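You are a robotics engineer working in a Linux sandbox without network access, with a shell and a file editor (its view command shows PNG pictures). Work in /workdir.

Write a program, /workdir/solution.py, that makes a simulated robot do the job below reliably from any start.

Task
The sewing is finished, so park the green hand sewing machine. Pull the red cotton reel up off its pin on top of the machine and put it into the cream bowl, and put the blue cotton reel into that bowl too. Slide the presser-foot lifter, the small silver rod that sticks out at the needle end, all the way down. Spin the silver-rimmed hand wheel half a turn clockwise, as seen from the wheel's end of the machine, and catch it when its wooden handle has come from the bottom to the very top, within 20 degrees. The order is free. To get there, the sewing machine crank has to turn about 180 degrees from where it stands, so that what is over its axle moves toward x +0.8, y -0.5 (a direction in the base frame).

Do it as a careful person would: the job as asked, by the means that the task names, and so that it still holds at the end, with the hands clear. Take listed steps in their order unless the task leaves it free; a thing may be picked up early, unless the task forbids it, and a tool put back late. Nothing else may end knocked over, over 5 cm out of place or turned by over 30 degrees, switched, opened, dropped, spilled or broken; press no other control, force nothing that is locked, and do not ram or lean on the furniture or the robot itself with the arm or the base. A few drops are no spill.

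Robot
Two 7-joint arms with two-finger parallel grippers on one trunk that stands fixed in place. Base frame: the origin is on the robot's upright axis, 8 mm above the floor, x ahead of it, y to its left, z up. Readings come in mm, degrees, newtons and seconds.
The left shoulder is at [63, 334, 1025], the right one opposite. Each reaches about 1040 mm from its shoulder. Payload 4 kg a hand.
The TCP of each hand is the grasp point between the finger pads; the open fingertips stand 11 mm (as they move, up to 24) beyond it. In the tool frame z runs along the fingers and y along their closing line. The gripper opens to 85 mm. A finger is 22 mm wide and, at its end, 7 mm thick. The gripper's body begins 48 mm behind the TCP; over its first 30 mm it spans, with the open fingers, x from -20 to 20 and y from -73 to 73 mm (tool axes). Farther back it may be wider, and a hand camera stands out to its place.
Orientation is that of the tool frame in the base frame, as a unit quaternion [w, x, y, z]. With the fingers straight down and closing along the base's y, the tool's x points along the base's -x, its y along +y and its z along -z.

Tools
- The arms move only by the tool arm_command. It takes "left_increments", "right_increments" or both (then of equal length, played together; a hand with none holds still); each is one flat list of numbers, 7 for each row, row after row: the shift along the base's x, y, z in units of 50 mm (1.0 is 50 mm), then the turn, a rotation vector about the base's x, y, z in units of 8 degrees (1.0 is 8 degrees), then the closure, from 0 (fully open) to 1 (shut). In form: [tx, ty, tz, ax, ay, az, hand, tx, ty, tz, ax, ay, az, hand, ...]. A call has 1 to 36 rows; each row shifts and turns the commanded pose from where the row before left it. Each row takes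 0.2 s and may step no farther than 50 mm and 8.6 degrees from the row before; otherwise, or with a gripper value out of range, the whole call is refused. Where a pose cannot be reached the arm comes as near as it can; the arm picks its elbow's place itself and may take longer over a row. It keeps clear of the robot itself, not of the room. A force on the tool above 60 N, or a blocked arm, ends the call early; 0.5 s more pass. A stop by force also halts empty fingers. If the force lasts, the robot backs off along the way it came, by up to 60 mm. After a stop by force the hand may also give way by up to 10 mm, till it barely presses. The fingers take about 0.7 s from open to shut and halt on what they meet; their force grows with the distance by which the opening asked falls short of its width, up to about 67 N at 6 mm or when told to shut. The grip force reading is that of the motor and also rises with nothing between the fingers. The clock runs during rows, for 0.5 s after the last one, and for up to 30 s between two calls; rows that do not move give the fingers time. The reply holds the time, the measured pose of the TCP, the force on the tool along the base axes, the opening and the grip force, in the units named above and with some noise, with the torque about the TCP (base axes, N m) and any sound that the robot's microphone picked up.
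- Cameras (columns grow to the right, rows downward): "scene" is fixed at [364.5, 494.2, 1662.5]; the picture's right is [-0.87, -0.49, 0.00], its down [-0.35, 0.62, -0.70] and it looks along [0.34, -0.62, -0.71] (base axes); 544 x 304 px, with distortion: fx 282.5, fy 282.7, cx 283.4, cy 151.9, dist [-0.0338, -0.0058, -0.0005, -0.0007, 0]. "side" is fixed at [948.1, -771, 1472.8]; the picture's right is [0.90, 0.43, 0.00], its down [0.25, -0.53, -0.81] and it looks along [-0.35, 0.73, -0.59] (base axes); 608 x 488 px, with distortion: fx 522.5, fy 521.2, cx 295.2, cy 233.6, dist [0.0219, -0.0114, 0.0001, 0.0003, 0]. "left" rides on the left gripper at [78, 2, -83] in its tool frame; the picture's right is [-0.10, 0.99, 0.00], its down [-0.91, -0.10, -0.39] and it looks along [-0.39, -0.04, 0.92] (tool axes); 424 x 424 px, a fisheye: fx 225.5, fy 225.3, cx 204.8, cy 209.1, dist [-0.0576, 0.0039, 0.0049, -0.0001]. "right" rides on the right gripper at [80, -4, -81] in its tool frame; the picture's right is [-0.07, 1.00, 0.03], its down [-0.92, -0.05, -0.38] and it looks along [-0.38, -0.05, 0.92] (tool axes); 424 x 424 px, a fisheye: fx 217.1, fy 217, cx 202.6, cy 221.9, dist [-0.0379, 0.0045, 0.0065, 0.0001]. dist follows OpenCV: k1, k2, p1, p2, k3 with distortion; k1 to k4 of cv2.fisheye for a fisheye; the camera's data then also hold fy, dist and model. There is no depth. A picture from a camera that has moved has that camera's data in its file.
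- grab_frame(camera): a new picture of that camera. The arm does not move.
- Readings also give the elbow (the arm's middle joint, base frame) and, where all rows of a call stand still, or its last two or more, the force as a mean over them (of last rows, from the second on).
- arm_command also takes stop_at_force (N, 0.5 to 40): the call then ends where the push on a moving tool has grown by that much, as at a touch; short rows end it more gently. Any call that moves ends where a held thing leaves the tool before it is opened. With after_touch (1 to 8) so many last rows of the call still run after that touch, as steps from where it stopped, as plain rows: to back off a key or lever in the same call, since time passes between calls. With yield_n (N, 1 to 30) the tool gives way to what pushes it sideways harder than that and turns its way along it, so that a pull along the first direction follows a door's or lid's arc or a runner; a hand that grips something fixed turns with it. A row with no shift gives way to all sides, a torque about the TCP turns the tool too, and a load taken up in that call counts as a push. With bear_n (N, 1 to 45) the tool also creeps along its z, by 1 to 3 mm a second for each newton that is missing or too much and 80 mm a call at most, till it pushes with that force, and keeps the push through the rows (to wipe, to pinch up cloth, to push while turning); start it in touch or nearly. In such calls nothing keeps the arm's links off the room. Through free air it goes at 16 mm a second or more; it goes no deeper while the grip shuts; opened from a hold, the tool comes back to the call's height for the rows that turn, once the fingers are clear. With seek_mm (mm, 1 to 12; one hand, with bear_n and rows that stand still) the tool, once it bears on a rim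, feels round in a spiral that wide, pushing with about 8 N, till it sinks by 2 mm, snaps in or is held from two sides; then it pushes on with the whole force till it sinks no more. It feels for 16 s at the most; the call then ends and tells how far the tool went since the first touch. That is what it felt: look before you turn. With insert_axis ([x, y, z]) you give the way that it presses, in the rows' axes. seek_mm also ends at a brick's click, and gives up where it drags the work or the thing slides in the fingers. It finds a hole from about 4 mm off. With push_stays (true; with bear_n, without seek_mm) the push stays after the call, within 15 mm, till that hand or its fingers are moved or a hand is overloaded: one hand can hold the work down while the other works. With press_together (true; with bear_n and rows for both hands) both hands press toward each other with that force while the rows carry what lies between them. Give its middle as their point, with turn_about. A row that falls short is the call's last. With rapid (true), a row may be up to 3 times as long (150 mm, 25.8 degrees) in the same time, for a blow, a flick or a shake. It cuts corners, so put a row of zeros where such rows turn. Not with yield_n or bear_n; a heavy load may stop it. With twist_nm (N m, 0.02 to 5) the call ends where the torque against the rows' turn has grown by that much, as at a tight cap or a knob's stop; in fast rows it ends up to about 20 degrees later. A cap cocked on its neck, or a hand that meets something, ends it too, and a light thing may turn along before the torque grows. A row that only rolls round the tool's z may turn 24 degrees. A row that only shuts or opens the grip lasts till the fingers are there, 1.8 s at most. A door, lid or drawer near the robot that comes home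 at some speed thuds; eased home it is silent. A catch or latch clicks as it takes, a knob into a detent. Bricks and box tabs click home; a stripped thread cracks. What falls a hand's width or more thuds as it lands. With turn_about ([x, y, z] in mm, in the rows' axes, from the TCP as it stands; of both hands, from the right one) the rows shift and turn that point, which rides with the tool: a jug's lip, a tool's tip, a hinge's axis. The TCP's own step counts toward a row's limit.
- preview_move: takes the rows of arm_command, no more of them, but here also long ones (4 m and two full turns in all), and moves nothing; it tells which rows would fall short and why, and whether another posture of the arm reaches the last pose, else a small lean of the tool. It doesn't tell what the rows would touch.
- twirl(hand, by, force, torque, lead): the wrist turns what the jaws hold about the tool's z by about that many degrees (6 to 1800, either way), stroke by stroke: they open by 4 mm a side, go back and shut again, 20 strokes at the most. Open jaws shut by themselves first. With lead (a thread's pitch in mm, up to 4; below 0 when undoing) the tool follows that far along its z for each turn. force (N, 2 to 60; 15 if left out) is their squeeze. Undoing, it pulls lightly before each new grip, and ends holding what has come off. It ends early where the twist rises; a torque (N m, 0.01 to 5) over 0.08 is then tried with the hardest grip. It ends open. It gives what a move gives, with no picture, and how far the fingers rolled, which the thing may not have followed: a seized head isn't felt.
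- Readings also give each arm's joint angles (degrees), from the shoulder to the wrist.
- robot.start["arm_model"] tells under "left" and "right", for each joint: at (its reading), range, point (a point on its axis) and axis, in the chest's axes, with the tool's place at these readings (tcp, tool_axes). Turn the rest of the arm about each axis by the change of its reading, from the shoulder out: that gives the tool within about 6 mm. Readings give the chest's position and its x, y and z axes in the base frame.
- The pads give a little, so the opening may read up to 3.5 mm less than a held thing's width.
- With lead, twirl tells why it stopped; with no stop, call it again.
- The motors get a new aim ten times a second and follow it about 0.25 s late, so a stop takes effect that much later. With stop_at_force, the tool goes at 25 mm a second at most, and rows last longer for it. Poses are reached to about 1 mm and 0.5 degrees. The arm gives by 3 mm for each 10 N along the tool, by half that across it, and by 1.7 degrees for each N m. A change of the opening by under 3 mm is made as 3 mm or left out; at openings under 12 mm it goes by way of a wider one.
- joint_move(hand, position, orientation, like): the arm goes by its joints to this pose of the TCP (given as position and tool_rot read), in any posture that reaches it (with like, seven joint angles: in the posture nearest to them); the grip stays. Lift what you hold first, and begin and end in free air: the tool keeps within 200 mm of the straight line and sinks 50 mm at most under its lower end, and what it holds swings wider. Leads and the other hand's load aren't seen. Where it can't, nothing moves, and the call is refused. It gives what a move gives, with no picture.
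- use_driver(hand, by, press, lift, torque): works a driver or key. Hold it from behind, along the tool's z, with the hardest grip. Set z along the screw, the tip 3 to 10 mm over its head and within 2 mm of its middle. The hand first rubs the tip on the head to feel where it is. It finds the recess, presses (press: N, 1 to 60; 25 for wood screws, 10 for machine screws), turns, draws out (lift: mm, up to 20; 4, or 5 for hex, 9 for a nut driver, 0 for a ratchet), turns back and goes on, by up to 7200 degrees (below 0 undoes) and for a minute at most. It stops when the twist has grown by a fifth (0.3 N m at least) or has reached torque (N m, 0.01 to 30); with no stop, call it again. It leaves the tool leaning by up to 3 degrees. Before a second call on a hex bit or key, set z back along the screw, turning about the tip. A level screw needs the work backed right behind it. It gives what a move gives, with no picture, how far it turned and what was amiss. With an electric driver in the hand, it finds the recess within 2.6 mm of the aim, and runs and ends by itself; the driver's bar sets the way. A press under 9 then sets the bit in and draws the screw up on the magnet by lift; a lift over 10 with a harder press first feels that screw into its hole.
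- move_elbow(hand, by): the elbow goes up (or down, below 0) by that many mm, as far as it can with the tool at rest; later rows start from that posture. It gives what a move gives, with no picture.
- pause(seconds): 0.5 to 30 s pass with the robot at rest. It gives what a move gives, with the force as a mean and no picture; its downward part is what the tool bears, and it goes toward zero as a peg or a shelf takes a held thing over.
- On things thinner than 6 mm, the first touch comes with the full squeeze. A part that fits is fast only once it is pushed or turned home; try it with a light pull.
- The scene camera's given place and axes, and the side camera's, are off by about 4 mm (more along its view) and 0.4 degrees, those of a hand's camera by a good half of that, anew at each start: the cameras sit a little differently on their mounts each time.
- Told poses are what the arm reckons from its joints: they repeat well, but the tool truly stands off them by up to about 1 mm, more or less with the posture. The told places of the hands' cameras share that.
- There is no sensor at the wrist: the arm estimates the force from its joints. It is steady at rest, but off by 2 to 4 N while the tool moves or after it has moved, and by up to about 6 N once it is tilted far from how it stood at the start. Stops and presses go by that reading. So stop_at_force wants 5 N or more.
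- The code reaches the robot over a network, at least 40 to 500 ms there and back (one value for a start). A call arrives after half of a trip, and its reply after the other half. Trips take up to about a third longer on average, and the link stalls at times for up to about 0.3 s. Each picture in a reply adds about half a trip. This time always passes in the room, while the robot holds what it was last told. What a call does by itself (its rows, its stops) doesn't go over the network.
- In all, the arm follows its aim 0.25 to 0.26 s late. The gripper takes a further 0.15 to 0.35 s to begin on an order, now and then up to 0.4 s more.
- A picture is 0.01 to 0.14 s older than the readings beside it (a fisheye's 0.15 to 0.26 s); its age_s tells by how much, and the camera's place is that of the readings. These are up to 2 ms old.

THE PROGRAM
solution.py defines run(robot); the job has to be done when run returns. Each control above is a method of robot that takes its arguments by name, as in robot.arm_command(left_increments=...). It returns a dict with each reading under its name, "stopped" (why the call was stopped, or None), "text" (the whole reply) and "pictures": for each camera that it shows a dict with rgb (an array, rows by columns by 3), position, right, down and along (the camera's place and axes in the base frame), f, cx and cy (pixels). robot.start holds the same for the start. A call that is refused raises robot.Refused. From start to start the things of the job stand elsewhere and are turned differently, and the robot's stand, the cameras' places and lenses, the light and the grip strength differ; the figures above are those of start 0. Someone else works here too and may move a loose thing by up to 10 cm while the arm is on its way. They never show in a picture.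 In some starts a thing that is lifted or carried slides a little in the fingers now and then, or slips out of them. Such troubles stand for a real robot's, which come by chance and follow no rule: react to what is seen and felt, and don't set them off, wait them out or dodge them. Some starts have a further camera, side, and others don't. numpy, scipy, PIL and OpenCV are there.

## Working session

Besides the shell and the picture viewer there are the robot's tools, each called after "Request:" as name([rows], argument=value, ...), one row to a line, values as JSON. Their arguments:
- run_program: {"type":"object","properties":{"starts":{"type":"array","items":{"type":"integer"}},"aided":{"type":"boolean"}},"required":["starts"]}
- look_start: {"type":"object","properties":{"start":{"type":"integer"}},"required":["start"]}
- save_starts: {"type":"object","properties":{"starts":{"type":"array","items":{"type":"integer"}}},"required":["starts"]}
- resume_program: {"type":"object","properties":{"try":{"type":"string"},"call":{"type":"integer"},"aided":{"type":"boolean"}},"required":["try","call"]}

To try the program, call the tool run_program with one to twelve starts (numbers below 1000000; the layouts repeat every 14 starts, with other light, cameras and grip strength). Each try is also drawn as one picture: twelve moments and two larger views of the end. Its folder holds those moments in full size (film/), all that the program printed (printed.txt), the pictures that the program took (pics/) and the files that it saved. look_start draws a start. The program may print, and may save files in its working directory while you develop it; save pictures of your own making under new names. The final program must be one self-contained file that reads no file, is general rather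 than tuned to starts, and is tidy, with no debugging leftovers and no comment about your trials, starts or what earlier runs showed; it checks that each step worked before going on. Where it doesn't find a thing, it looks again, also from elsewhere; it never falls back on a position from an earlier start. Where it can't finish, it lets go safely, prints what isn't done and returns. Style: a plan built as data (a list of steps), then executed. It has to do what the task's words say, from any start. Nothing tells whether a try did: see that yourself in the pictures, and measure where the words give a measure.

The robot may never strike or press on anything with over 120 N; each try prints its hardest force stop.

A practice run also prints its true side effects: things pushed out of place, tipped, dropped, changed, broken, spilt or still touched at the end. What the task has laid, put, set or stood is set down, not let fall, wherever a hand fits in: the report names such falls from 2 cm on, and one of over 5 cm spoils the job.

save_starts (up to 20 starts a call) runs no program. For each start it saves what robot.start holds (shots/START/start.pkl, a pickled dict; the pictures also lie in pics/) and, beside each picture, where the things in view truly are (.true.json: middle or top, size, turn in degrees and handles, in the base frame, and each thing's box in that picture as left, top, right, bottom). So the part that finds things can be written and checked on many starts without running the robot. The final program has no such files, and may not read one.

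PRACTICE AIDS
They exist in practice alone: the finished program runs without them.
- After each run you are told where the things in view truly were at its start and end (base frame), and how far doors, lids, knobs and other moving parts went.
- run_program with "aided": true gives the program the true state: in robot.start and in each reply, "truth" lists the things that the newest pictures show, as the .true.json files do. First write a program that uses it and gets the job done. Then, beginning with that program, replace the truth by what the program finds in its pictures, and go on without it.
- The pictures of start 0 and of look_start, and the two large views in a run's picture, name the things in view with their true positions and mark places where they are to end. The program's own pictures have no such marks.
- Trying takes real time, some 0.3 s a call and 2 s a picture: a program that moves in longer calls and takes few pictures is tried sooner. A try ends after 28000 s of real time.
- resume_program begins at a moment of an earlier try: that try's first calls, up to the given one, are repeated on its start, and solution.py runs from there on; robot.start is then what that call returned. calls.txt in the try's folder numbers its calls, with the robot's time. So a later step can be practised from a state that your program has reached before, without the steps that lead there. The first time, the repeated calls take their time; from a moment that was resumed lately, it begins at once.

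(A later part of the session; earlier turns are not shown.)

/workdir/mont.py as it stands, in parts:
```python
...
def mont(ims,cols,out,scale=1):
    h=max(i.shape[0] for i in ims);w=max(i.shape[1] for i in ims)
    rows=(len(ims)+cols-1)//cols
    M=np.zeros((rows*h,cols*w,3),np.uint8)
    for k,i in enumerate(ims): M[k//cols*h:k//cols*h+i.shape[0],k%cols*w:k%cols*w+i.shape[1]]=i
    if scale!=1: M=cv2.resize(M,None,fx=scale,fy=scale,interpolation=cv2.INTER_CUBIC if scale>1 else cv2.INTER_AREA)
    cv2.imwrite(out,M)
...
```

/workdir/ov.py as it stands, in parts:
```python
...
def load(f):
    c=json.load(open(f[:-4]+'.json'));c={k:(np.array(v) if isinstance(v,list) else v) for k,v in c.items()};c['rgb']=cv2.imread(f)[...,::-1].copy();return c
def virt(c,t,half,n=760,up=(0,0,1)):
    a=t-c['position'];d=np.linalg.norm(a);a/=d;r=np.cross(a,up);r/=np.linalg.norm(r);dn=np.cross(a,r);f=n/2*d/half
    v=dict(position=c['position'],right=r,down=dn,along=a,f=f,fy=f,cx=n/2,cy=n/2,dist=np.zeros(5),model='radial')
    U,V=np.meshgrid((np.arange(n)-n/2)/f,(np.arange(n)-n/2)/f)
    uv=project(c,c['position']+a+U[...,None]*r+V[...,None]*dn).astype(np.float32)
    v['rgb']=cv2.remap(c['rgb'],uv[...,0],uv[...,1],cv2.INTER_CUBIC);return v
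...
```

```bash
cd /workdir; cat src/g_job.py src/aided.py
```

```text
# ----------------------------------------------------------------------------------- the job

TRAVEL_HEIGHT = 410.0
REEL_OPENING = 62.0
RELEASE_PLAY = 11.0
CRANK_OPENING = 44.0
LIFTER_OPENING = 46.0


class Job:
    """The skills that the plan's steps call, and the checks that follow them."""

    def __init__(self, robot):
        self.body = Body(robot)
        self.scene = Scene()
        self.planner = Planner(self.body.arms, self.scene)
        self.fixed_cameras = [name for name in robot.start["pictures"] if name not in HANDS]
        self.first_views = self.body.start_views()
        self.parked = set()
        self.held = None

    # Getting about

    def overhead(self, hand, pose):
        """The pose at travel height from which the hand comes down to this one."""
        place, rotation = pose
        inward = level(self.body.arms[hand].shoulder - place)
        pull = np.clip(norm(inward) - 550, 0, 110)
        return at_height(place + pull * unit(inward), self.scene.desk + TRAVEL_HEIGHT), rotation

    def rise(self, hand):
        pose = self.body.pose(hand)
        if pose[0][2] < self.scene.desk + TRAVEL_HEIGHT - 25:
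            lifted = at_height(pose[0], max(pose[0][2], self.scene.desk + 120)), pose[1]
            self.body.drive(hand, lifted, self.overhead(hand, pose), mm=25)

    def park(self, hand):
        """Brings the hand to rest in front of its own shoulder."""
        if hand in self.parked:
            return
        self.rise(hand)
        shoulder = self.body.arms[hand].shoulder
        routes = [Route(hand, {"rest": (at_height(shoulder + ahead * X, self.scene.desk + TRAVEL_HEIGHT + 20),
                                        leaning_hand(azimuth, 0))}, abs(azimuth) / 60 + ahead / 50)
                  for ahead in (300, 380) for azimuth in (0, -60, 60, -120, 120)]
        for route in self.planner.rank(routes, self.body.postures, FULL_OPENING)[:8]:
            if self.body.swing_to(hand, route.poses["rest"], route.posture):
                self.parked.add(hand)
                return

    def begin(self, routes, opening, purpose, ignore=None):
        """Takes a hand to the first pose of the best of the routes and returns that route."""
        for fresh_start in (False, True):
            for hand in HANDS:
                self.park(hand) if fresh_start else self.rise(hand)
            ranked = self.planner.rank(routes, self.body.postures, opening, ignore)
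            for route in ranked[:6]:
                first, *rest = route.poses.values()
                self.park(HANDS[route.hand == "left"])
                self.parked.discard(route.hand)
                if self.body.swing_to(route.hand, first, route.posture):
                    if not rest or self.body.can_follow(route.hand, rest):
                        return route
        raise Setback(f"no clear way to {purpose}")

    def go_on(self, routes, opening, purpose, ignore=None):
        """The best of the routes, which all start where their hand is."""
        for route in self.planner.rank(routes, self.body.postures, opening, ignore, from_here=True)[:12]:
            if self.body.can_follow(route.hand, list(route.poses.values())):
                return route
        raise Setback(f"no clear way to {purpose}")

    # Looking

    def look_at(self, target, azimuth, away):
        """A hand camera's picture of the target, from about this side and level distance."""
        routes = []
        for hand, swing, further, roll in itertools.product(HANDS, (0, -20, 20, -45, 45), (0, 90, 200), (0, -60, 60)):
            eye = at_height(target + (away + further) * heading(azimuth + swing), self.scene.desk + TRAVEL_HEIGHT + 110)
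            rotation = frame(target - eye, Z) @ turn(Z, roll)
            cost = abs(swing) / 6 + further / 30 + abs(roll) / 20
            routes.append(Route(hand, {"look": (eye - rotation @ CAMERA_ON_TOOL, rotation)}, cost))
        return self.body.view(self.begin(routes, FULL_OPENING, "look").hand)

    def search_machine(self):
        """Looks for the machine with the cameras as they stand, then with the hands turned about."""
        views = self.first_views or [self.body.view(name) for name in self.fixed_cameras + list(HANDS)]
        self.first_views = None
        machine = find_machine(views)
        for azimuth, hand in itertools.product((20, 65), HANDS):
            if machine:
                break
            arm = self.body.arms[hand]
            azimuth *= np.sign(arm.shoulder[1])
            pose = arm.shoulder + 330 * heading(azimuth / 2) + 280 * Z, leaning_hand(azimuth, 30)
            self.parked.discard(hand)
            if self.body.swing_to(hand, pose, arm.postures(pose[0][None], pose[1][None], 0)[0]):
                views.append(self.body.view(hand))
                machine = find_machine(views)
        if not machine:
            raise Setback("the sewing machine is not to be seen")
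        return machine, views

    def survey(self):
        """Finds the machine, measures it from two sides, and finds the other things."""
        scene = self.scene
        scene.machine, views = self.search_machine()
        scene.wall = find_wall(views, scene.machine)
        middle = scene.machine.place((60, 50, 100))
        close = [self.look_at(middle, scene.machine.yaw + side, 290) for side in (55, 130)]
        scene.machine, agreement = fit_machine(scene.machine, views + close)
        if agreement < GOOD_FIT:
            raise Setback("the close pictures do not fit the machine")
        scene.wall = find_wall(close, scene.machine)
        scene.crank_angle = find_crank_angle(close, scene.machine)
        scene.bowl = find_bowl(close, scene)
        for colour in scene.reels:
            scene.reels[colour] = find_reel(colour, close, scene)
        self.surveyed = True

    # The reels

    def pick_routes(self, reel):
        scene, routes = self.scene, []
        bottom = reel.centre[2] - reel.half_height
        for hand, azimuth, tilt in itertools.product(HANDS, range(0, 360, 15), (0, 12, 24, 36, 46, 56)):
            shoulder = self.body.arms[hand].shoulder
            aside = wrap(azimuth - bearing(reel.centre - shoulder))
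            rotation = leaning_hand(azimuth, tilt)
            askew = abs(rotation[:, 1] @ reel.axis)
            if abs(aside) > (100 if tilt else 150) or askew > 0.3:
                continue
            grasp = at_height(reel.centre - 4 * rotation[:, 2], bottom + max(FINGER_REACH + 4, 1.6 * reel.half_height))
            hover = grasp - 95 * rotation[:, 2], rotation
            poses = {"entry": self.overhead(hand, hover), "hover": hover, "grasp": (grasp, rotation),
                     "lifted": (grasp + 68 * Z, rotation)}
            at_bowl = leaning_hand(bearing(scene.bowl.origin - shoulder), tilt)
            poses["over the bowl"] = scene.bowl.place(200 * Z), at_bowl
            poses["at the bowl"] = scene.bowl.place(100 * Z), at_bowl
            routes.append(Route(hand, poses, tilt / 6 + abs(aside) / 60 + 10 * askew))
        return routes

    def pick_up(self, colour):
        scene, body = self.scene, self.body
        route = self.begin(self.pick_routes(scene.reels[colour]), REEL_OPENING, f"reach the {colour} reel", colour)
        hand, poses = route.hand, route.poses
        body.move(hand, poses["hover"])
        reel = find_reel(colour, [body.view(hand)], scene)
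        shift = reel.centre - scene.reels[colour].centre
        scene.reels[colour] = reel
        if norm(shift) > 15:
            raise Setback("moved")
        body.set_opening(hand, REEL_OPENING)
        place, rotation = poses["grasp"]
        body.move(hand, (place + shift - 45 * rotation[:, 2], rotation), mm=12)
        body.view(hand)
        body.move(hand, (place + shift, rotation), mm=5, stop_at_force=10)
        width = body.set_opening(hand, 0)
        if not 20 < width < 48:
            raise Setback(f"the fingers closed to {width:.0f} mm, so they missed the {colour} reel")
        place, rotation = body.pose(hand)
        self.held = hand, Reel(colour, (reel.centre - place) @ rotation, reel.axis @ rotation)
        scene.reels[colour] = None
        body.move(hand, (place + 68 * Z, rotation), mm=5)

    def bowl_routes(self, opening):
        """Ways to lower the held reel into the bowl as far as it and the hand fit."""
        scene, (hand, held) = self.scene, self.held
        bowl, start = scene.bowl, self.body.pose(hand)
        outward = bearing(bowl.origin - self.body.arms[hand].shoulder)
        facing = bearing(np.cross(start[1][:, 1], -Z))
        rims = held.rims()
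        spheres = np.vstack([hand_spheres(opening) + (0, 0, 0, 2.5), np.column_stack([rims, np.full(len(rims), 0.5)])])
        heights = np.arange(130, 20, -2.0)[:, None] * Z
        routes = []
        for aside, offset, side in itertools.product(range(-90, 91, 30), (16, 19, 22, 26, 31), range(0, 360, 30)):
            rotation = turn(Z, outward + aside - facing) @ start[1]
            column = bowl.origin + offset * heading(outward + side) - level(rotation @ held.centre) + heights
            points = carried(column, rotation, spheres[:, :3])
            gaps = np.min([thing.distance(points) for thing in (bowl, *scene.reels.values()) if thing], 0)
            down = column[max(np.argmax((gaps < spheres[:, 3]).any(1)) - 1, 0)]
            hover = down + 55 * Z - 55 * rotation[:, 2]
            poses = {"start": start, "clear": self.clear_of_machine(start, hover), "hover": (hover, rotation),
                     "above": (down + 55 * Z, rotation), "down": (down, rotation)}
            routes.append(Route(hand, poses, abs(aside) / 60 + offset / 8 + (down[2] - scene.desk) / 2))
        return routes

    def clear_of_machine(self, pose, goal):
        """The pose, at the same height, from which the load can sink toward the goal."""
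        machine = self.scene.machine
        place, rotation = pose
        across = machine.local(place)[1]
        side = np.sign(machine.local(goal)[1])
        return place + machine.rot @ Y * side * max(0, 70 - side * across), rotation

    def put_in_bowl(self):
        scene, body, (hand, held) = self.scene, self.body, self.held
        opening = body.width(hand) + RELEASE_PLAY
        poses = self.go_on(self.bowl_routes(opening), opening, "reach into the bowl").poses
        body.move(hand, poses["clear"], poses["hover"])
        view = body.view(hand)
        scene.bowl = find_bowl([view], scene)
        poses = self.go_on(self.bowl_routes(opening), opening, "reach into the bowl").poses
        body.move(hand, poses["above"], mm=12)
        body.view(hand)
        body.drive(hand, poses["down"], mm=2.5, stop_at_force=6)
        body.view(hand)
        body.set_opening(hand, opening)
        self.held = None
        body.move(hand, poses["above"], mm=8)
        body.set_opening(hand, FULL_OPENING)
        views = [body.view(hand)]
        body.move(hand, poses["hover"])
        views.append(body.view(hand))
        scene.bowl = find_bowl(views, scene)
        for colour in scene.reels:
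            scene.reels[colour] = find_reel(colour, views, scene)
        self.look_at(scene.bowl.origin, bearing(self.body.arms[hand].shoulder - scene.bowl.origin), 200)

    def stow_reel(self, colour):
        self.pick_up(colour)
        self.put_in_bowl()

    def reel_is_stowed(self, colour):
        reel, bowl = self.scene.reels[colour], self.scene.bowl
        return bool(reel and bowl and bowl.holds(reel))

    # The lifter

    def side_hand(self, end, pitch, skew):
        """Fingers across a rod that lies along the axle, the camera toward the machine's end (+1 or -1).

        They come from the robot's side, pitch degrees downward and skew degrees from beyond the end.
        """
        machine = self.scene.machine
        side = np.sign(machine.local(np.zeros(3))[1])
        level_hand = frame(-end * np.sin(np.radians(skew)) * X - side * np.cos(np.radians(skew)) * Y, end * X)
        return machine.rot @ turn(X, side * pitch) @ level_hand

    def lifter_routes(self):
        machine, routes = self.scene.machine, []
        for hand, pitch, skew in itertools.product(HANDS, (8, 16, 25, 35, 45, 55), (0, 15, 30, 45)):
            rotation = self.side_hand(1, pitch, skew)
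            top = machine.place(Machine.ROD + (3 + skew / 5) * X) - 5 * rotation[:, 2]
            bottom = top - Machine.ROD_TRAVEL * Z
            hover = top - 75 * rotation[:, 2], rotation
            poses = {"entry": self.overhead(hand, hover), "hover": hover, "top": (top, rotation),
                     "bottom": (bottom, rotation), "out": (bottom - 50 * rotation[:, 2], rotation)}
            routes.append(Route(hand, poses, abs(pitch - 25) / 8 + skew / 12))
        return routes

    def lower_lifter(self):
        body, machine = self.body, self.scene.machine
        route = self.begin(self.lifter_routes(), LIFTER_OPENING, "reach the lifter")
        hand, poses = route.hand, route.poses
        body.move(hand, poses["hover"])
        before = find_lifter_drop(body.view(hand), machine)
        body.set_opening(hand, LIFTER_OPENING)
        body.move(hand, poses["top"], mm=5, stop_at_force=12)
        width = body.set_opening(hand, 0)
        if abs(width - Machine.ROD_WIDTH) > 5:
            raise Setback(f"the fingers closed to {width:.0f} mm, so they missed the lifter")
        place, rotation = body.pose(hand)
        slid, resting = 0.0, body.force(hand)
        for push in range(int(Machine.ROD_TRAVEL) + 4, 80, 5):
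            body.drive(hand, (place - push * Z, rotation), mm=2.5, stop_at_force=40)
            earlier, slid = slid, place[2] - body.pose(hand)[0][2]
            at_stop = slid > 0.8 * Machine.ROD_TRAVEL and slid - earlier < 1
            if at_stop or norm(body.force(hand) - resting) > 45:
                break
        body.drive(hand, (body.pose(hand)[0], rotation), mm=4)
        body.set_opening(hand, LIFTER_OPENING)
        body.move(hand, poses["out"], poses["hover"], mm=8)
        after = find_lifter_drop(body.view(hand), machine)
        self.scene.lifter_down = after > 24

    # The wheel

    def strokes(self, angle, pitch, skew, span):
        """Arcs of poses that bring the handle from angle to the top, the hand turning with the crank."""
        machine = self.scene.machine
        count = int(np.ceil(abs(180 - angle) / (span + 2)))
        stops = np.linspace(angle, 180, max(count, 1) + 1)
        middle = self.side_hand(-1, pitch, skew)
        arcs = []
        for a, b in zip(stops, stops[1:]):
            rotations = [(c, turn(machine.rot @ X, c - (a + b) / 2) @ middle) for c in np.linspace(a, b, 13)]
            arcs.append([(machine.on_crank(c) - 4 * rotation[:, 2], rotation) for c, rotation in rotations])
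        return arcs

    def wheel_routes(self, angle):
        routes = []
        for hand, low, skew, span in itertools.product(HANDS, (-4, 8, 20, 32, 44), (-8, 0, 15, 30), (22, 30, 45)):
            grip = low + span / 2, skew, span
            arcs = self.strokes(angle, *grip)
            (first, start), (last, end) = arcs[0][0], arcs[-1][-1]
            hover = first - 75 * start[:, 2], start
            poses = {"entry": self.overhead(hand, hover), "hover": hover}
            poses.update({(i, k): arc[k] for i, arc in enumerate(arcs) for k in (0, 6, 12)})
            poses["out"] = last - 70 * end[:, 2], end
            routes.append(Route(hand, poses, abs(skew) / 10 + (45 - span) / 8 + max(0, 15 - low) / 8, grip))
        return routes

    def turn_wheel(self):
        scene, body = self.scene, self.body
        route = self.begin(self.wheel_routes(scene.crank_angle), CRANK_OPENING, "reach the wheel's handle", "handle")
        hand, poses = route.hand, route.poses
        body.move(hand, poses["hover"])
        scene.crank_angle = find_crank_angle([body.view(hand)], scene.machine)
        body.set_opening(hand, CRANK_OPENING)
        for arc in self.strokes(scene.crank_angle, *route.detail):
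            body.move(hand, arc[0], mm=5, degrees=4, stop_at_force=15)
            width = body.set_opening(hand, Machine.HANDLE_WIDTH - 6)
            if not 15 < width < 25:
                raise Setback(f"the fingers closed to {width:.0f} mm, so they missed the wheel's handle")
            body.drive(hand, *arc[1:], stop_at_force=40)
            body.set_opening(hand, CRANK_OPENING)
        body.move(hand, poses["out"], mm=8)
        body.set_opening(hand, FULL_OPENING)
        scene.crank_angle = find_crank_angle([body.view(hand)], scene.machine)


TRUTH={}
GOOD_FIT=0.5
np.set_printoptions(precision=1,suppress=True,linewidth=200)
class View:
    def __init__(s,*a): pass
def t_machine():
    T=TRUTH
    r=np.array(T['reel of red machine thread']['centre']);h=np.array(T['sewing machine crank']['handles'][0]);l=np.array(T['presser foot lifter']['handles'][0]);p=np.array(T['sewing machine crank']['pivot'])
    yaw=bearing(l-h)+np.degrees(np.arctan2(14.4,443));R=turn(Z,yaw)
    return Machine(np.mean([r-R@[0,0,254],h-R@[-193,0,144.8],l-R@[250,-14.4,149.8],p-R@[-122,0,204.8]],0),yaw)
def find_machine(v): return t_machine()
def fit_machine(m,v): return m,1
def find_wall(v,m): return Wall(m.place((0,-370,0)),m.rot@heading(120))
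def find_crank_angle(v,m): return TRUTH['sewing machine crank']['now']
def find_lifter_drop(v,m): return TRUTH['presser foot lifter']['now']
def find_bowl(v,s): t=TRUTH['sugar basin'];return Bowl(at_height(t['centre'],s.desk))
def find_reel(c,v,s):
    t=TRUTH['cotton reel' if c=='blue' else 'reel of red machine thread'];print('   truth',c,np.array(t['centre'])-s.bowl.origin,t['tilt']);return Reel(c,np.array(t['centre']),Z)
class Spy:
    def __init__(s,robot): s.r=robot;s.start=robot.start;s.Refused=robot.Refused;s.job=None;s.note(robot.start)
    def note(s,rep):
        for t in rep.get('truth') or []: TRUTH[t['name']]=t
    def __getattr__(s,name):
        def call(**kw):
            try: rep=getattr(s.r,name)(**kw)
            except s.Refused as e: print('REFUSED',name,e);raise
            s.note(rep)
            h=kw.get('hand') or ('left' if 'left_increments' in kw else 'right')
            if name=='preview_move':
                if 'every row' not in rep['text']: print('PREVIEW',rep['text'])
            elif name in('arm_command','joint_move'):
                m=s.job.scene.machine;p=np.array(rep[h+'_position']);F=np.array(rep[h+'_force'])
                print('%6.1f'%rep['t'],name[:3],h[0],m.local(p) if m else p,'F',F@m.rot if m else F,'w',rep[h+'_width'],'q',np.round(rep[h+'_joint angles']).astype(int),rep['stopped'] or '',*[l for l in rep['text'].split('\n') if 'sound' in l or 'heard' in l])
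            elif name=='grab_frame':
                import pickle,traceback
                s.n=getattr(s,'__dict__').get('n',0)+1;where=[f.name for f in traceback.extract_stack()][-5:-2]
                print('       pic',s.n,kw['camera'],where)
                pickle.dump(dict(name=kw['camera'],picture=rep['pictures'][kw['camera']],spheres=s.job.body.spheres(),readings={k:v for k,v in s.job.body.readings.items() if k!='pictures'},truth=dict(TRUTH),seen=[t['name'] for t in rep.get('truth') or []],where=where,held=s.job.held and s.job.held[1].colour),open('view%03d.pkl'%s.n,'wb'))
            return rep
        return call
def run(robot):
    import time
    spy=Spy(robot);job=spy.job=Job(spy)
    for f,a in ((job.survey,()),(job.stow_reel,('red',)),(job.stow_reel,('blue',)),(job.lower_lifter,()),(job.turn_wheel,())):
        print('==',f.__name__,a,'cpu %.1f'%time.process_time())
        for k in range(2):
            try: f(*a);break
            except Setback as e:
                print('SETBACK',e)
                for h in HANDS:
                    if job.body.closure[h]: job.body.set_opening(h,50)
                if a:
                    job.look_at(job.scene.machine.place((100,150,0)),job.scene.machine.yaw+90,200)
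                    job.scene.reels[a[0]]=find_reel(a[0],0,job.scene)
    for h in HANDS: job.park(h)
```

```bash
cd /workdir; ls runs; ls runs/007_start0 | head -50; cat cam.py tr.py ov.py mont.py ed.py; tail -20 solution.py
```

```text
004_start0
005_start12
006_start0
006_start2
007_start0
007_start1
007_start10
007_start3
007_start5
007_start9
calls.txt
film
film.png
log.txt
pics
printed.txt
solution.py
view001.pkl
view002.pkl
view003.pkl
view004.pkl
view005.pkl
view006.pkl
view007.pkl
view008.pkl
view009.pkl
view010.pkl
view011.pkl
view012.pkl
view013.pkl
view014.pkl
view015.pkl
view016.pkl
view017.pkl
view018.pkl
view019.pkl
view020.pkl
view021.pkl
view022.pkl
import numpy as np, cv2, os
from tr import *
from scipy.spatial.transform import Rotation as Rot
def project(c,P):
    A=np.array([c['right'],c['down'],c['along']]);q=(P-np.array(c['position']))@A.T
    x,y,z=q[...,0],q[...,1],q[...,2];k=c['dist']
    if c['model']=='fisheye':
        r=np.hypot(x,y)+1e-9;t=np.arctan2(r,z);t2=t*t;d=t*(1+t2*(k[0]+t2*(k[1]+t2*(k[2]+t2*k[3]))))/r;u,v=x*d,y*d
    else:
        x,y=x/z,y/z;r2=x*x+y*y;d=1+r2*(k[0]+r2*(k[1]+r2*k[4]))
        u=x*d+2*k[2]*x*y+k[3]*(r2+2*x*x);v=y*d+k[2]*(r2+2*y*y)+2*k[3]*x*y
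    return np.stack([c['cx']+c['f']*u,c['cy']+c['fy']*v],-1)
def mframe(s):
    T=truth(s%14)
    r=np.array(T['reel of red machine thread']['centre']);h=np.array(T['sewing machine crank']['handles'][0]);l=np.array(T['presser foot lifter']['handles'][0]);p=np.array(T['sewing machine crank']['pivot'])
    a=l-h;yaw=np.arctan2(a[1],a[0])+np.arctan2(14.4,443)
    R=Rot.from_euler('z',yaw).as_matrix()
    o=np.mean([r-R@[0,0,254],h-R@[-193,0,144.8],l-R@[250,-14.4,149.8],p-R@[-122,0,204.8]],0)
    return o,R,yaw
S=sorted(int(s) for s in os.listdir('shots'))
import json,glob,pickle,numpy as np
def truth(s):
    T={}
    for f in glob.glob(f'shots/{s}/pics/*.true.json'):
        for t in json.load(open(f))['things']: T[t['name']]=t
    return T
def start(s): return pickle.load(open(f'shots/{s}/start.pkl','rb'))
if __name__=='__main__':
  np.set_printoptions(precision=1,suppress=True,linewidth=200)
  for s in range(20):
    T=truth(s); d=start(s)
    print('==',s,list(d['pictures']), d['left_position'],d['right_position'], d['pictures']['scene']['position'], d['pictures']['scene']['rgb'].shape,d['pictures']['left']['rgb'].shape,d['pictures']['left']['model'])
    for n,t in T.items(): print('  ',{k:v for k,v in t.items() if k!='box'})
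from cam import *
from mont import mont
import json,itertools
def load(f):
    c=json.load(open(f[:-4]+'.json'));c={k:(np.array(v) if isinstance(v,list) else v) for k,v in c.items()};c['rgb']=cv2.imread(f)[...,::-1].copy();return c
def virt(c,t,half,n=760,up=(0,0,1)):
    a=t-c['position'];d=np.linalg.norm(a);a/=d;r=np.cross(a,up);r/=np.linalg.norm(r);dn=np.cross(a,r);f=n/2*d/half
    v=dict(position=c['position'],right=r,down=dn,along=a,f=f,fy=f,cx=n/2,cy=n/2,dist=np.zeros(5),model='radial')
    U,V=np.meshgrid((np.arange(n)-n/2)/f,(np.arange(n)-n/2)/f)
    uv=project(c,c['position']+a+U[...,None]*r+V[...,None]*dn).astype(np.float32)
    v['rgb']=cv2.remap(c['rgb'],uv[...,0],uv[...,1],cv2.INTER_CUBIC);return v
def ring(c,ax,r,n=24):
    t=np.linspace(0,2*np.pi,n,endpoint=False);P=np.tile(np.array(c,float),(n,1));P[:,(ax+1)%3]+=r*np.cos(t);P[:,(ax+2)%3]+=r*np.sin(t);return P
BALL=np.array([v for v in itertools.product((-1,0,1),repeat=3) if any(v)],float);BALL/=np.linalg.norm(BALL,axis=1)[:,None]
def rnd(P,r): return (P[:,None]+r*BALL).reshape(-1,3)
def box(lo,hi,r=0):
    P=np.array(list(itertools.product(*zip(np.array(lo)+r,np.array(hi)-r))),float);return rnd(P,r) if r else P
def cyl(a,b,ax,r,r2=None): return np.vstack([ring(a,ax,r),ring(b,ax,r2 or r)])
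PARTS=dict(bed=box([-111,-90,50],[249,90,51]),plate=box([169,-35,51],[239,35,52]),base=box([-171,-120,0],[289,120,50],5),
 col=cyl([-61,0,60],[-61,0,235],2,32,22),foot=cyl([-61,0,51],[-61,0,70],2,42,32),arm=box([-85,-18,180],[215,18,230],12),head=box([188,-22,118],[230,22,243],10),
 wheel=rnd(ring([-131,0,205],0,60),6),handle=cyl([-165,0,145],[-222,0,145],0,9.5),rod=cyl([235,-14,150],[265,-14,150],0,5.5),reel=cyl([0,0,236],[0,0,272],2,16),crank=cyl([-160,0,145],[-160,0,205],2,4))
def draw(v,o,R,parts=PARTS):
    im=(255*(v['rgb'][...,::-1]/255.)**.7).astype(np.uint8).copy()
    for n,P in parts.items():
        uv=project(v,P@R.T+o);h=cv2.convexHull((uv*16).astype(np.int32));cv2.polylines(im,[h],True,(0,255,255),1,cv2.LINE_AA,4)
    return im
if __name__=='__main__':
    o,R,_=mframe(12);P='runs/005_start12/pics/%03d_left.png';ims=[]
    for k,t,h,up in ((6,[20,0,150],290,R@[0,-1,0]),(3,[20,0,150],290,(0,0,1)),(55,[225,0,140],130,(0,0,1)),(78,[190,0,150],140,(0,0,1)),(17,[-140,0,170],130,(0,0,1))):
        ims.append(draw(virt(load(P%k),o+R@t,h,up=up,n=640),o,R))
    o,R,_=mframe(0);ims.append(draw(virt(start(0)['pictures']['side'],o+R@[0,0,150],240,n=640),o,R))
    mont(ims,3,'v/a.png')
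import cv2,numpy as np,sys
def mont(ims,cols,out,scale=1):
    h=max(i.shape[0] for i in ims);w=max(i.shape[1] for i in ims)
    rows=(len(ims)+cols-1)//cols
    M=np.zeros((rows*h,cols*w,3),np.uint8)
    for k,i in enumerate(ims): M[k//cols*h:k//cols*h+i.shape[0],k%cols*w:k%cols*w+i.shape[1]]=i
    if scale!=1: M=cv2.resize(M,None,fx=scale,fy=scale,interpolation=cv2.INTER_CUBIC if scale>1 else cv2.INTER_AREA)
    cv2.imwrite(out,M)
if __name__=='__main__':
    out=sys.argv[1];cols=int(sys.argv[2]);sc=float(sys.argv[3])
    mont([cv2.imread(f) for f in sys.argv[4:]],cols,out,sc)
def sub(f,a,b):
    f='src/'+f;s=open(f).read();assert s.count(a)==1,(f,a,s.count(a));open(f,'w').write(s.replace(a,b))
def span(f,a,b,new):
    f='src/'+f;s=open(f).read();i=s.index(a);j=s.index(b,i) if b else len(s);open(f,'w').write(s[:i]+new+s[j:])
    spy=Spy(robot);job=spy.job=Job(spy)
    for f,a in ((job.survey,()),(job.stow_reel,('red',)),(job.stow_reel,('blue',)),(job.lower_lifter,()),(job.turn_wheel,())):
        print('==',f.__name__,a,'cpu %.1f'%time.process_time())
        for k in range(2):
            try: f(*a);break
            except Setback as e:
                print('SETBACK',e)
                for h in HANDS:
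                    if job.body.closure[h]: job.body.set_opening(h,50)
                if a:
                    job.look_at(job.scene.machine.place((100,150,0)),job.scene.machine.yaw+90,200)
                    job.scene.reels[a[0]]=find_reel(a[0],0,job.scene)
    for h in HANDS: job.park(h)
_run=run
def run(robot):
    import sys,io,contextlib,traceback
    with open('log.txt','w') as f, contextlib.redirect_stdout(f):
        try:_run(robot)
        except Exception: traceback.print_exc(file=f)
    print(''.join(l[:200] for l in open('log.txt') if l.startswith(('SETBACK','REFUSED','PREVIEW','Traceback')) or 'stopped' in l)[:900])
```

```bash
cd /workdir; cut -c1-150 runs/007_start1/log.txt | head -90
```

```text
== survey () cpu 0.2
   8.9 joi r [-151.   287.3  429.8] F [-0.6  1.3 -0.8] w 85.2 q [ 20  -1  20  82   0 100   0] 
  13.9 joi l [236.6 303.  407.3] F [ 1.4 -2.1  1.8] w 85.2 q [ 19  25  -2  62 -26  71  54] 
       pic 1 left ['run', 'survey', 'look_at']
  18.8 joi l [387.6 676.3 429.8] F [ 0.3 -2.1 -0.1] w 85.2 q [ 4 -1  5 82  0 99  1] 
  21.7 joi r [-138.7  286.3  407.6] F [ 2.4 -0.3 -1. ] w 85.2 q [ -2 -25   0 112  -4  58   8] 
       pic 2 right ['run', 'survey', 'look_at']
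   truth red [ 116.  -448.   253.8] 0
   truth blue [   2.  -236.    20.8] 0
== stow_reel ('red',) cpu 0.6
  27.4 joi r [-47.7  57.1 409.6] F [1.  0.6 0.9] w 85.2 q [-10  28   0  48  -7  94  38] 
  29.1 arm r [-18.9   9.  357.4] F [0.8 0.6 0. ] w 85.2 q [-9 37  0 43 -7 91 38] 
       pic 3 right ['run', 'stow_reel', 'pick_up']
   truth red [ 116.  -448.   253.8] 0
  31.6 arm r [-19.2   9.  357.8] F [0.8 0.6 0.3] w 62.4 q [-9 36  0 43 -7 91 38] 
  33.3 arm r [ -9.6   4.9 308.9] F [-0.4  1.3  2.3] w 62.4 q [-9 37 -1 51 -7 82 39] 
       pic 4 right ['run', 'stow_reel', 'pick_up']
  37.2 arm r [ -1.5   0.8 264.3] F [1.3 1.5 2. ] w 62.4 q [-8 39 -1 57 -7 75 39] 
  38.8 arm r [ -1.5   0.8 264.5] F [1.4 1.9 1.9] w 31.2 q [-8 38 -1 57 -7 75 39] 
  42.4 arm r [ -1.6   0.4 332.9] F [ 1.1  0.2 -0.2] w 31.2 q [-8 39 -1 44 -7 88 38] 
  49.7 arm r [269.1 364.2 148.5] F [1.2 1.6 0.2] w 31.2 q [36 41 -4 74  3 53 -2] 
       pic 5 right ['run', 'stow_reel', 'put_in_bowl']
  53.7 arm r [280.5 360.6  94.9] F [0.  1.  0.9] w 31.2 q [36 46 -4 75  3 47 -2] 
       pic 6 right ['run', 'stow_reel', 'put_in_bowl']
  60.1 arm r [280.7 360.6  39.3] F [0.9 1.8 0. ] w 31.2 q [36 50 -3 78  4 40 -2] 
       pic 7 right ['run', 'stow_reel', 'put_in_bowl']
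  62.5 arm r [280.8 360.7  39.6] F [0.8 1.8 0.2] w 42.8 q [36 50 -3 78  4 40 -2] 
  64.8 arm r [280.1 360.8  95.1] F [0.  1.1 0.9] w 42.8 q [36 46 -4 76  4 47 -2] 
  66.2 arm r [280.1 360.8  95.2] F [0.2 1.1 1.2] w 85.2 q [36 46 -4 75  4 47 -2] 
       pic 8 right ['run', 'stow_reel', 'put_in_bowl']
  68.8 arm r [269.2 363.9 148.5] F [-0.5  2.2  0.1] w 85.2 q [36 41 -4 74  3 53 -2] 
       pic 9 right ['run', 'stow_reel', 'put_in_bowl']
   truth red [-2.   0.  21.8] 0
   truth blue [   3.  -235.    20.8] 0
  73.2 arm r [203.  383.2 409.8] F [0.8 0.4 1.1] w 85.2 q [36 26 -5 52  2 90 -1] 
  75.9 joi r [ 59.8 421.9 415.2] F [0.5 1.8 1.1] w 85.2 q [34 -3 -3 89 -1 72  2] 
       pic 10 right ['stow_reel', 'put_in_bowl', 'look_at']
== stow_reel ('blue',) cpu 4.0
  80.5 joi r [ 89.6 229.1 410. ] F [0.6 0.8 0.8] w 85.2 q [19 20  1 60  0 88 -3] 
  84.4 arm r [ 89.2 229.9 126.4] F [1.9 0.8 0.3] w 85.2 q [19 30  0 99  1 38 -4] 
       pic 11 right ['run', 'stow_reel', 'pick_up']
   truth blue [   3.  -235.    20.8] 0
  86.8 arm r [ 89.3 229.8 126.7] F [2.  0.6 0.2] w 62.0 q [19 30  0 99  1 38 -4] 
  88.6 arm r [ 97.6 222.1  77.1] F [0.9 0.8 1.4] w 62.0 q [ 19  36   0 100   1  32  -4] 
       pic 12 right ['run', 'stow_reel', 'pick_up']
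  92.4 arm r [105.5 216.7  33. ] F [0.9 1.3 0.1] w 62.0 q [ 19  42   0 100   1  27  -4] 
  94.5 arm r [105.5 216.8  33.3] F [0.9 1.1 0.3] w 31.2 q [ 19  42   0 100   1  27  -4] 
  98.1 arm r [105.6 216.8 100.6] F [0.1 2.3 0.2] w 31.2 q [19 35  0 97  1 36 -4] 
 102.9 arm r [272.2 370.6 182.3] F [0.8 0.1 0.2] w 31.2 q [36 39 -6 71  5 58 -4] 
       pic 13 right ['run', 'stow_reel', 'put_in_bowl']
 106.9 arm r [282.7 366.7 127.4] F [0.6 0.7 1.1] w 31.2 q [36 44 -6 73  5 51 -4] 
       pic 14 right ['run', 'stow_reel', 'put_in_bowl']
 113.3 arm r [283.5 366.8  73.2] F [0.  1.  2.4] w 31.2 q [36 48 -5 76  6 44 -4] 
       pic 15 right ['run', 'stow_reel', 'put_in_bowl']
 115.9 arm r [283.  366.8  72.8] F [0.1 0.8 1.1] w 42.4 q [36 48 -5 76  6 44 -4] 
 118.1 arm r [283.  366.8 128. ] F [-0.2  1.2  0. ] w 42.4 q [36 44 -6 73  5 51 -4] 
 119.7 arm r [282.8 366.8 128. ] F [ 0.1  1.3 -0.3] w 84.8 q [36 44 -6 73  5 51 -4] 
       pic 16 right ['run', 'stow_reel', 'put_in_bowl']
 122.3 arm r [271.9 369.8 181.5] F [ 0.2  0.6 -0.3] w 84.8 q [36 39 -6 72  5 58 -4] 
       pic 17 right ['run', 'stow_reel', 'put_in_bowl']
   truth red [-2.   0.  21.8] 0
   truth blue [-16.   -3.   60.8] 0
 126.6 arm r [204.  387.8 409.4] F [0.1 0.7 0.8] w 84.8 q [35 26 -7 52  4 90 -2] 
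 129.2 joi r [ 61.1 421.1 414.8] F [0.3 1.5 0.9] w 84.8 q [34 -2 -3 89 -1 72  1] 
       pic 18 right ['stow_reel', 'put_in_bowl', 'look_at']
== lower_lifter () cpu 7.6
 134.9 joi r [168.1 128.3 409.8] F [ 3.4  2.3 -1.2] w 84.8 q [40 30  1 76 68 70 -9] 
 138.4 arm r [253.   57.8 183.1] F [ 1.7  1.9 -0.7] w 84.8 q [ 37  57   4  67  75  59 -26] 
       pic 19 right ['run', 'run', 'lower_lifter']
 141.0 arm r [253.   58.  183.6] F [ 1.8  1.6 -0.6] w 46.0 q [ 37  57   4  67  75  59 -26] 
 144.8 arm r [253.3 -10.5 151.8] F [ 2.6  2.1 -1. ] w 46.0 q [ 32  63   5  60  76  54 -24] 
 146.4 arm r [253.2 -10.2 151.6] F [ 2.3  4.5 -0.7] w 9.6 q [ 32  63   5  60  75  54 -24] 
 149.8 arm r [253.6 -10.2 124.8] F [1.2 1.7 3.2] w 9.6 q [ 32  66   6  60  76  53 -27] 
 151.0 arm r [253.6 -10.2 124.8] F [1.1 4.  9.3] w 9.6 q [ 32  66   6  60  77  53 -27] 
 152.4 arm r [253.6 -10.3 124.8] F [2.6 0.1 0.5] w 9.6 q [ 32  66   6  60  76  53 -26] 
 153.8 arm r [254.3 -10.1 125.5] F [ 2.8  2.1 -0.6] w 46.0 q [ 32  66   6  60  76  53 -26] 
 157.1 arm r [253.4  58.5 185.2] F [3.3 1.7 0.6] w 46.0 q [ 38  57   5  67  74  58 -26] 
       pic 20 right ['run', 'run', 'lower_lifter']
== turn_wheel () cpu 7.9
 161.8 arm r [168.2 128.4 411.8] F [ 2.6  1.  -0.8] w 46.0 q [41 30  1 76 68 70 -9] 
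 169.5 joi r [-239.9   48.6  409.8] F [2.8 1.4 0.4] w 46.0 q [-13  -1  35 108 -55  49 -35] 
 172.6 arm r [-240.4   49.2  191.8] F [1.8 3.1 1. ] w 46.0 q [ -26   23   30  132 -103   52   27] 
       pic 21 right ['run', 'run', 'turn_wheel']
 175.1 arm r [-240.1   49.3  192.5] F [1.7 3.2 1. ] w 43.2 q [ -26   23   30  132 -103   52   27] 
 178.9 arm r [-201.8    2.5  146.6] F [3.  1.2 1.3] w 43.2 q [ -21   34   26  127 -116   52   31] 
 180.7 arm r [-201.9    2.5  147. ] F [2.4 2.5 1.1] w 17.2 q [ -21   34   26  126 -115   52   30] 
 183.9 arm r [-202.4   42.1  165.3] F [-1.5 -1.  -2.2] w 17.2 q [-18  36  33  93 -52  72 -54] 
 185.2 arm r [-201.6   42.1  165.6] F [-0.2  2.4  0.3] w 43.6 q [-18  36  33  93 -52  72 -54] 
 188.3 arm r [-202.5   44.7  165. ] F [2.7 1.  0.3] w 43.6 q [ -23   27   23  133 -115   49   34] 
 189.7 arm r [-202.3   45.   164.8] F [3.1 1.6 0. ] w 17.2 q [ -23   27   23  133 -115   49   34] 
```

```bash
cd /workdir; cat > ds.py <<'E'
import pickle,glob,numpy as np,cv2
from ov import *
def V(run,k): return pickle.load(open(f'runs/{run}/view{k:03d}.pkl','rb'))
def pic(d):
    return {k:(np.array(v) if isinstance(v,list) else v) for k,v in d['picture'].items()}
E
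python3 - <<'E'
from ds import *
ims=[]
for k in (5,6,7,8,9,10,14,15,18):
    d=V('007_start1',k);T=d['truth'];b=np.array(T['sugar basin']['centre'],float)
    print(k,d['seen'],b,np.array(T['reel of red machine thread']['centre'])-b,T['reel of red machine thread'].get('tilt'),np.array(d['readings']['right_position'])-b)
    ims.append(virt(pic(d),b,85,420)['rgb'][...,::-1])
print(T)
mont(ims,3,'v/a.png')
E
```

```text
5 ['reel of red machine thread', 'sugar basin', 'cotton reel', 'presser foot lifter', 'sewing machine crank', 'quilt patch', 'needle bar', 'quilt patch', 'hand sewing machine'] [571.  73. 784.] [-22. -16. 112.] 0 [-22.9 -17.2 122.9]
6 ['reel of red machine thread', 'sugar basin', 'cotton reel', 'presser foot lifter', 'sewing machine crank', 'quilt patch', 'needle bar', 'quilt patch', 'hand sewing machine'] [571.  73. 784.] [-12.  -9.  59.] 0 [-13.4  -9.9  69.3]
7 ['reel of red machine thread', 'sugar basin', 'cotton reel', 'presser foot lifter', 'sewing machine crank', 'quilt patch', 'quilt patch', 'needle bar', 'hand sewing machine'] [571.  73. 784.] [-13.  -8.   3.] 0 [-13.2  -9.6  13.8]
8 ['reel of red machine thread', 'sugar basin', 'cotton reel', 'presser foot lifter', 'sewing machine crank', 'quilt patch', 'needle bar', 'quilt patch', 'hand sewing machine'] [570.  72. 784.] [-2.  0. -4.] 0 [-12.8  -9.1  69.4]
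9 ['reel of red machine thread', 'sugar basin', 'cotton reel', 'presser foot lifter', 'sewing machine crank', 'quilt patch', 'needle bar', 'quilt patch', 'hand sewing machine'] [570.  72. 784.] [-2.  0. -4.] 0 [-21.4 -16.3 123. ]
10 ['reel of red machine thread', 'sugar basin', 'cotton reel', 'presser foot lifter', 'sewing machine crank'] [570.  72. 784.] [-2.  0. -4.] 0 [-190.6 -152.4  389.3]
14 ['reel of red machine thread', 'sugar basin', 'cotton reel', 'presser foot lifter', 'sewing machine crank', 'quilt patch', 'needle bar', 'quilt patch', 'hand sewing machine'] [570.  72. 784.] [-2.  0. -4.] 0 [-16.   -3.3 102. ]
15 ['reel of red machine thread', 'sugar basin', 'cotton reel', 'presser foot lifter', 'sewing machine crank', 'quilt patch', 'quilt patch', 'needle bar', 'hand sewing machine'] [571.  73. 784.] [-2.  0. -4.] 0 [-16.7  -3.9  47.4]
18 ['reel of red machine thread', 'sugar basin', 'cotton reel', 'presser foot lifter', 'sewing machine crank'] [571.  73. 784.] [-2.  0. -4.] 0 [-191.2 -152.1  389.2]
{'reel of red machine thread': {'name': 'reel of red machine thread', 'centre': [569.0, 73.0, 780.0], 'size': [32.0, 32.0, 36.0], 'yaw': 11.0, 'tilt': 0, 'foot_top_z': [762.0, 798.0]}, 'sugar basin': {'name': 'sugar basin', 'centre': [571.0, 73.0, 784.0], 'size': [110.0, 105.0, 51.0], 'yaw': 175.0, 'tilt': 0, 'foot_top_z': [758.0, 809.0]}, 'cotton reel': {'name': 'cotton reel', 'centre': [555.0, 70.0, 819.0], 'size': [32.0, 30.0, 42.0], 'yaw': 32.0, 'tilt': 0, 'foot_top_z': [798.0, 840.0]}, 'presser foot lifter': {'name': 'presser foot lifter', 'centre': [830.0, -198.0, 880.0], 'handles': [[845.0, -180.0, 908.0]], 'moves': 'slides', 'axis': [0.0, 0.0, -1.0], 'now': 0.2, 'shut_open': [0.0, 27.0]}, 'sewing machine crank': {'name': 'sewing machine crank', 'centre': [605.0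, -490.0, 957.0], 'handles': [[575.0, -532.0, 903.0]], 'moves': 'turns', 'axis': [0.58, 0.81, 0.0], 'pivot': [616.0, -474.0, 963.0], 'now': 0.0, 'shut_open': [0.0, 360.0]}, 'needle bar': {'name': 'needle bar', 'centre': [802.0, -202.0, 868.0], 'moves': 'slides', 'axis': [0.0, 0.0, -1.0], 'now': 2.0, 'shut_open': [0.0, 30.0]}, 'hand sewing machine': {'name': 'hand sewing machine', 'centre': [722.0, -327.0, 899.0], 'size': [460.0, 240.0, 282.0], 'yaw': -126.0, 'tilt': 0, 'foot_top_z': [758.0, 1040.0]}, 'quilt patch': {'name': 'quilt patch', 'centre': [885.0, 214.0, 761.0], 'corners': [[815.0, 305.0, 761.0], [795.0, 150.0, 763.0], [950.0, 127.0, 763.0], [971.0, 283.0, 763.0]], 'top_z': 763.0, 'own_corners': [[815.0, 305.0, 761.0], [795.0, 150.0, 763.0], [950.0, 127.0, 763.0], [971.0, 283.0, 763.0]], 'lies_open': 1.0}, 'sewing table button drawer': {'name': 'sewing table button drawer', 'centre': [687.0, -125.0, 653.0], 'handles': [[485.0, -105.0, 667.0]], 'moves': 'slides', 'axis': [-1.0, 0.1, 0.0], 'now': 0.0, 'shut_open': [0.0, 352.0]}, 'sewing table scrap drawer': {'name': 'sewing table scrap drawer', 'centre': [654.0, -454.0, 653.0], 'handles': [[452.0, -432.0, 667.0]], 'moves': 'slides', 'axis': [-1.0, 0.1, 0.0], 'now': 0.0, 'shut_open': [0.0, 352.0]}}
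```

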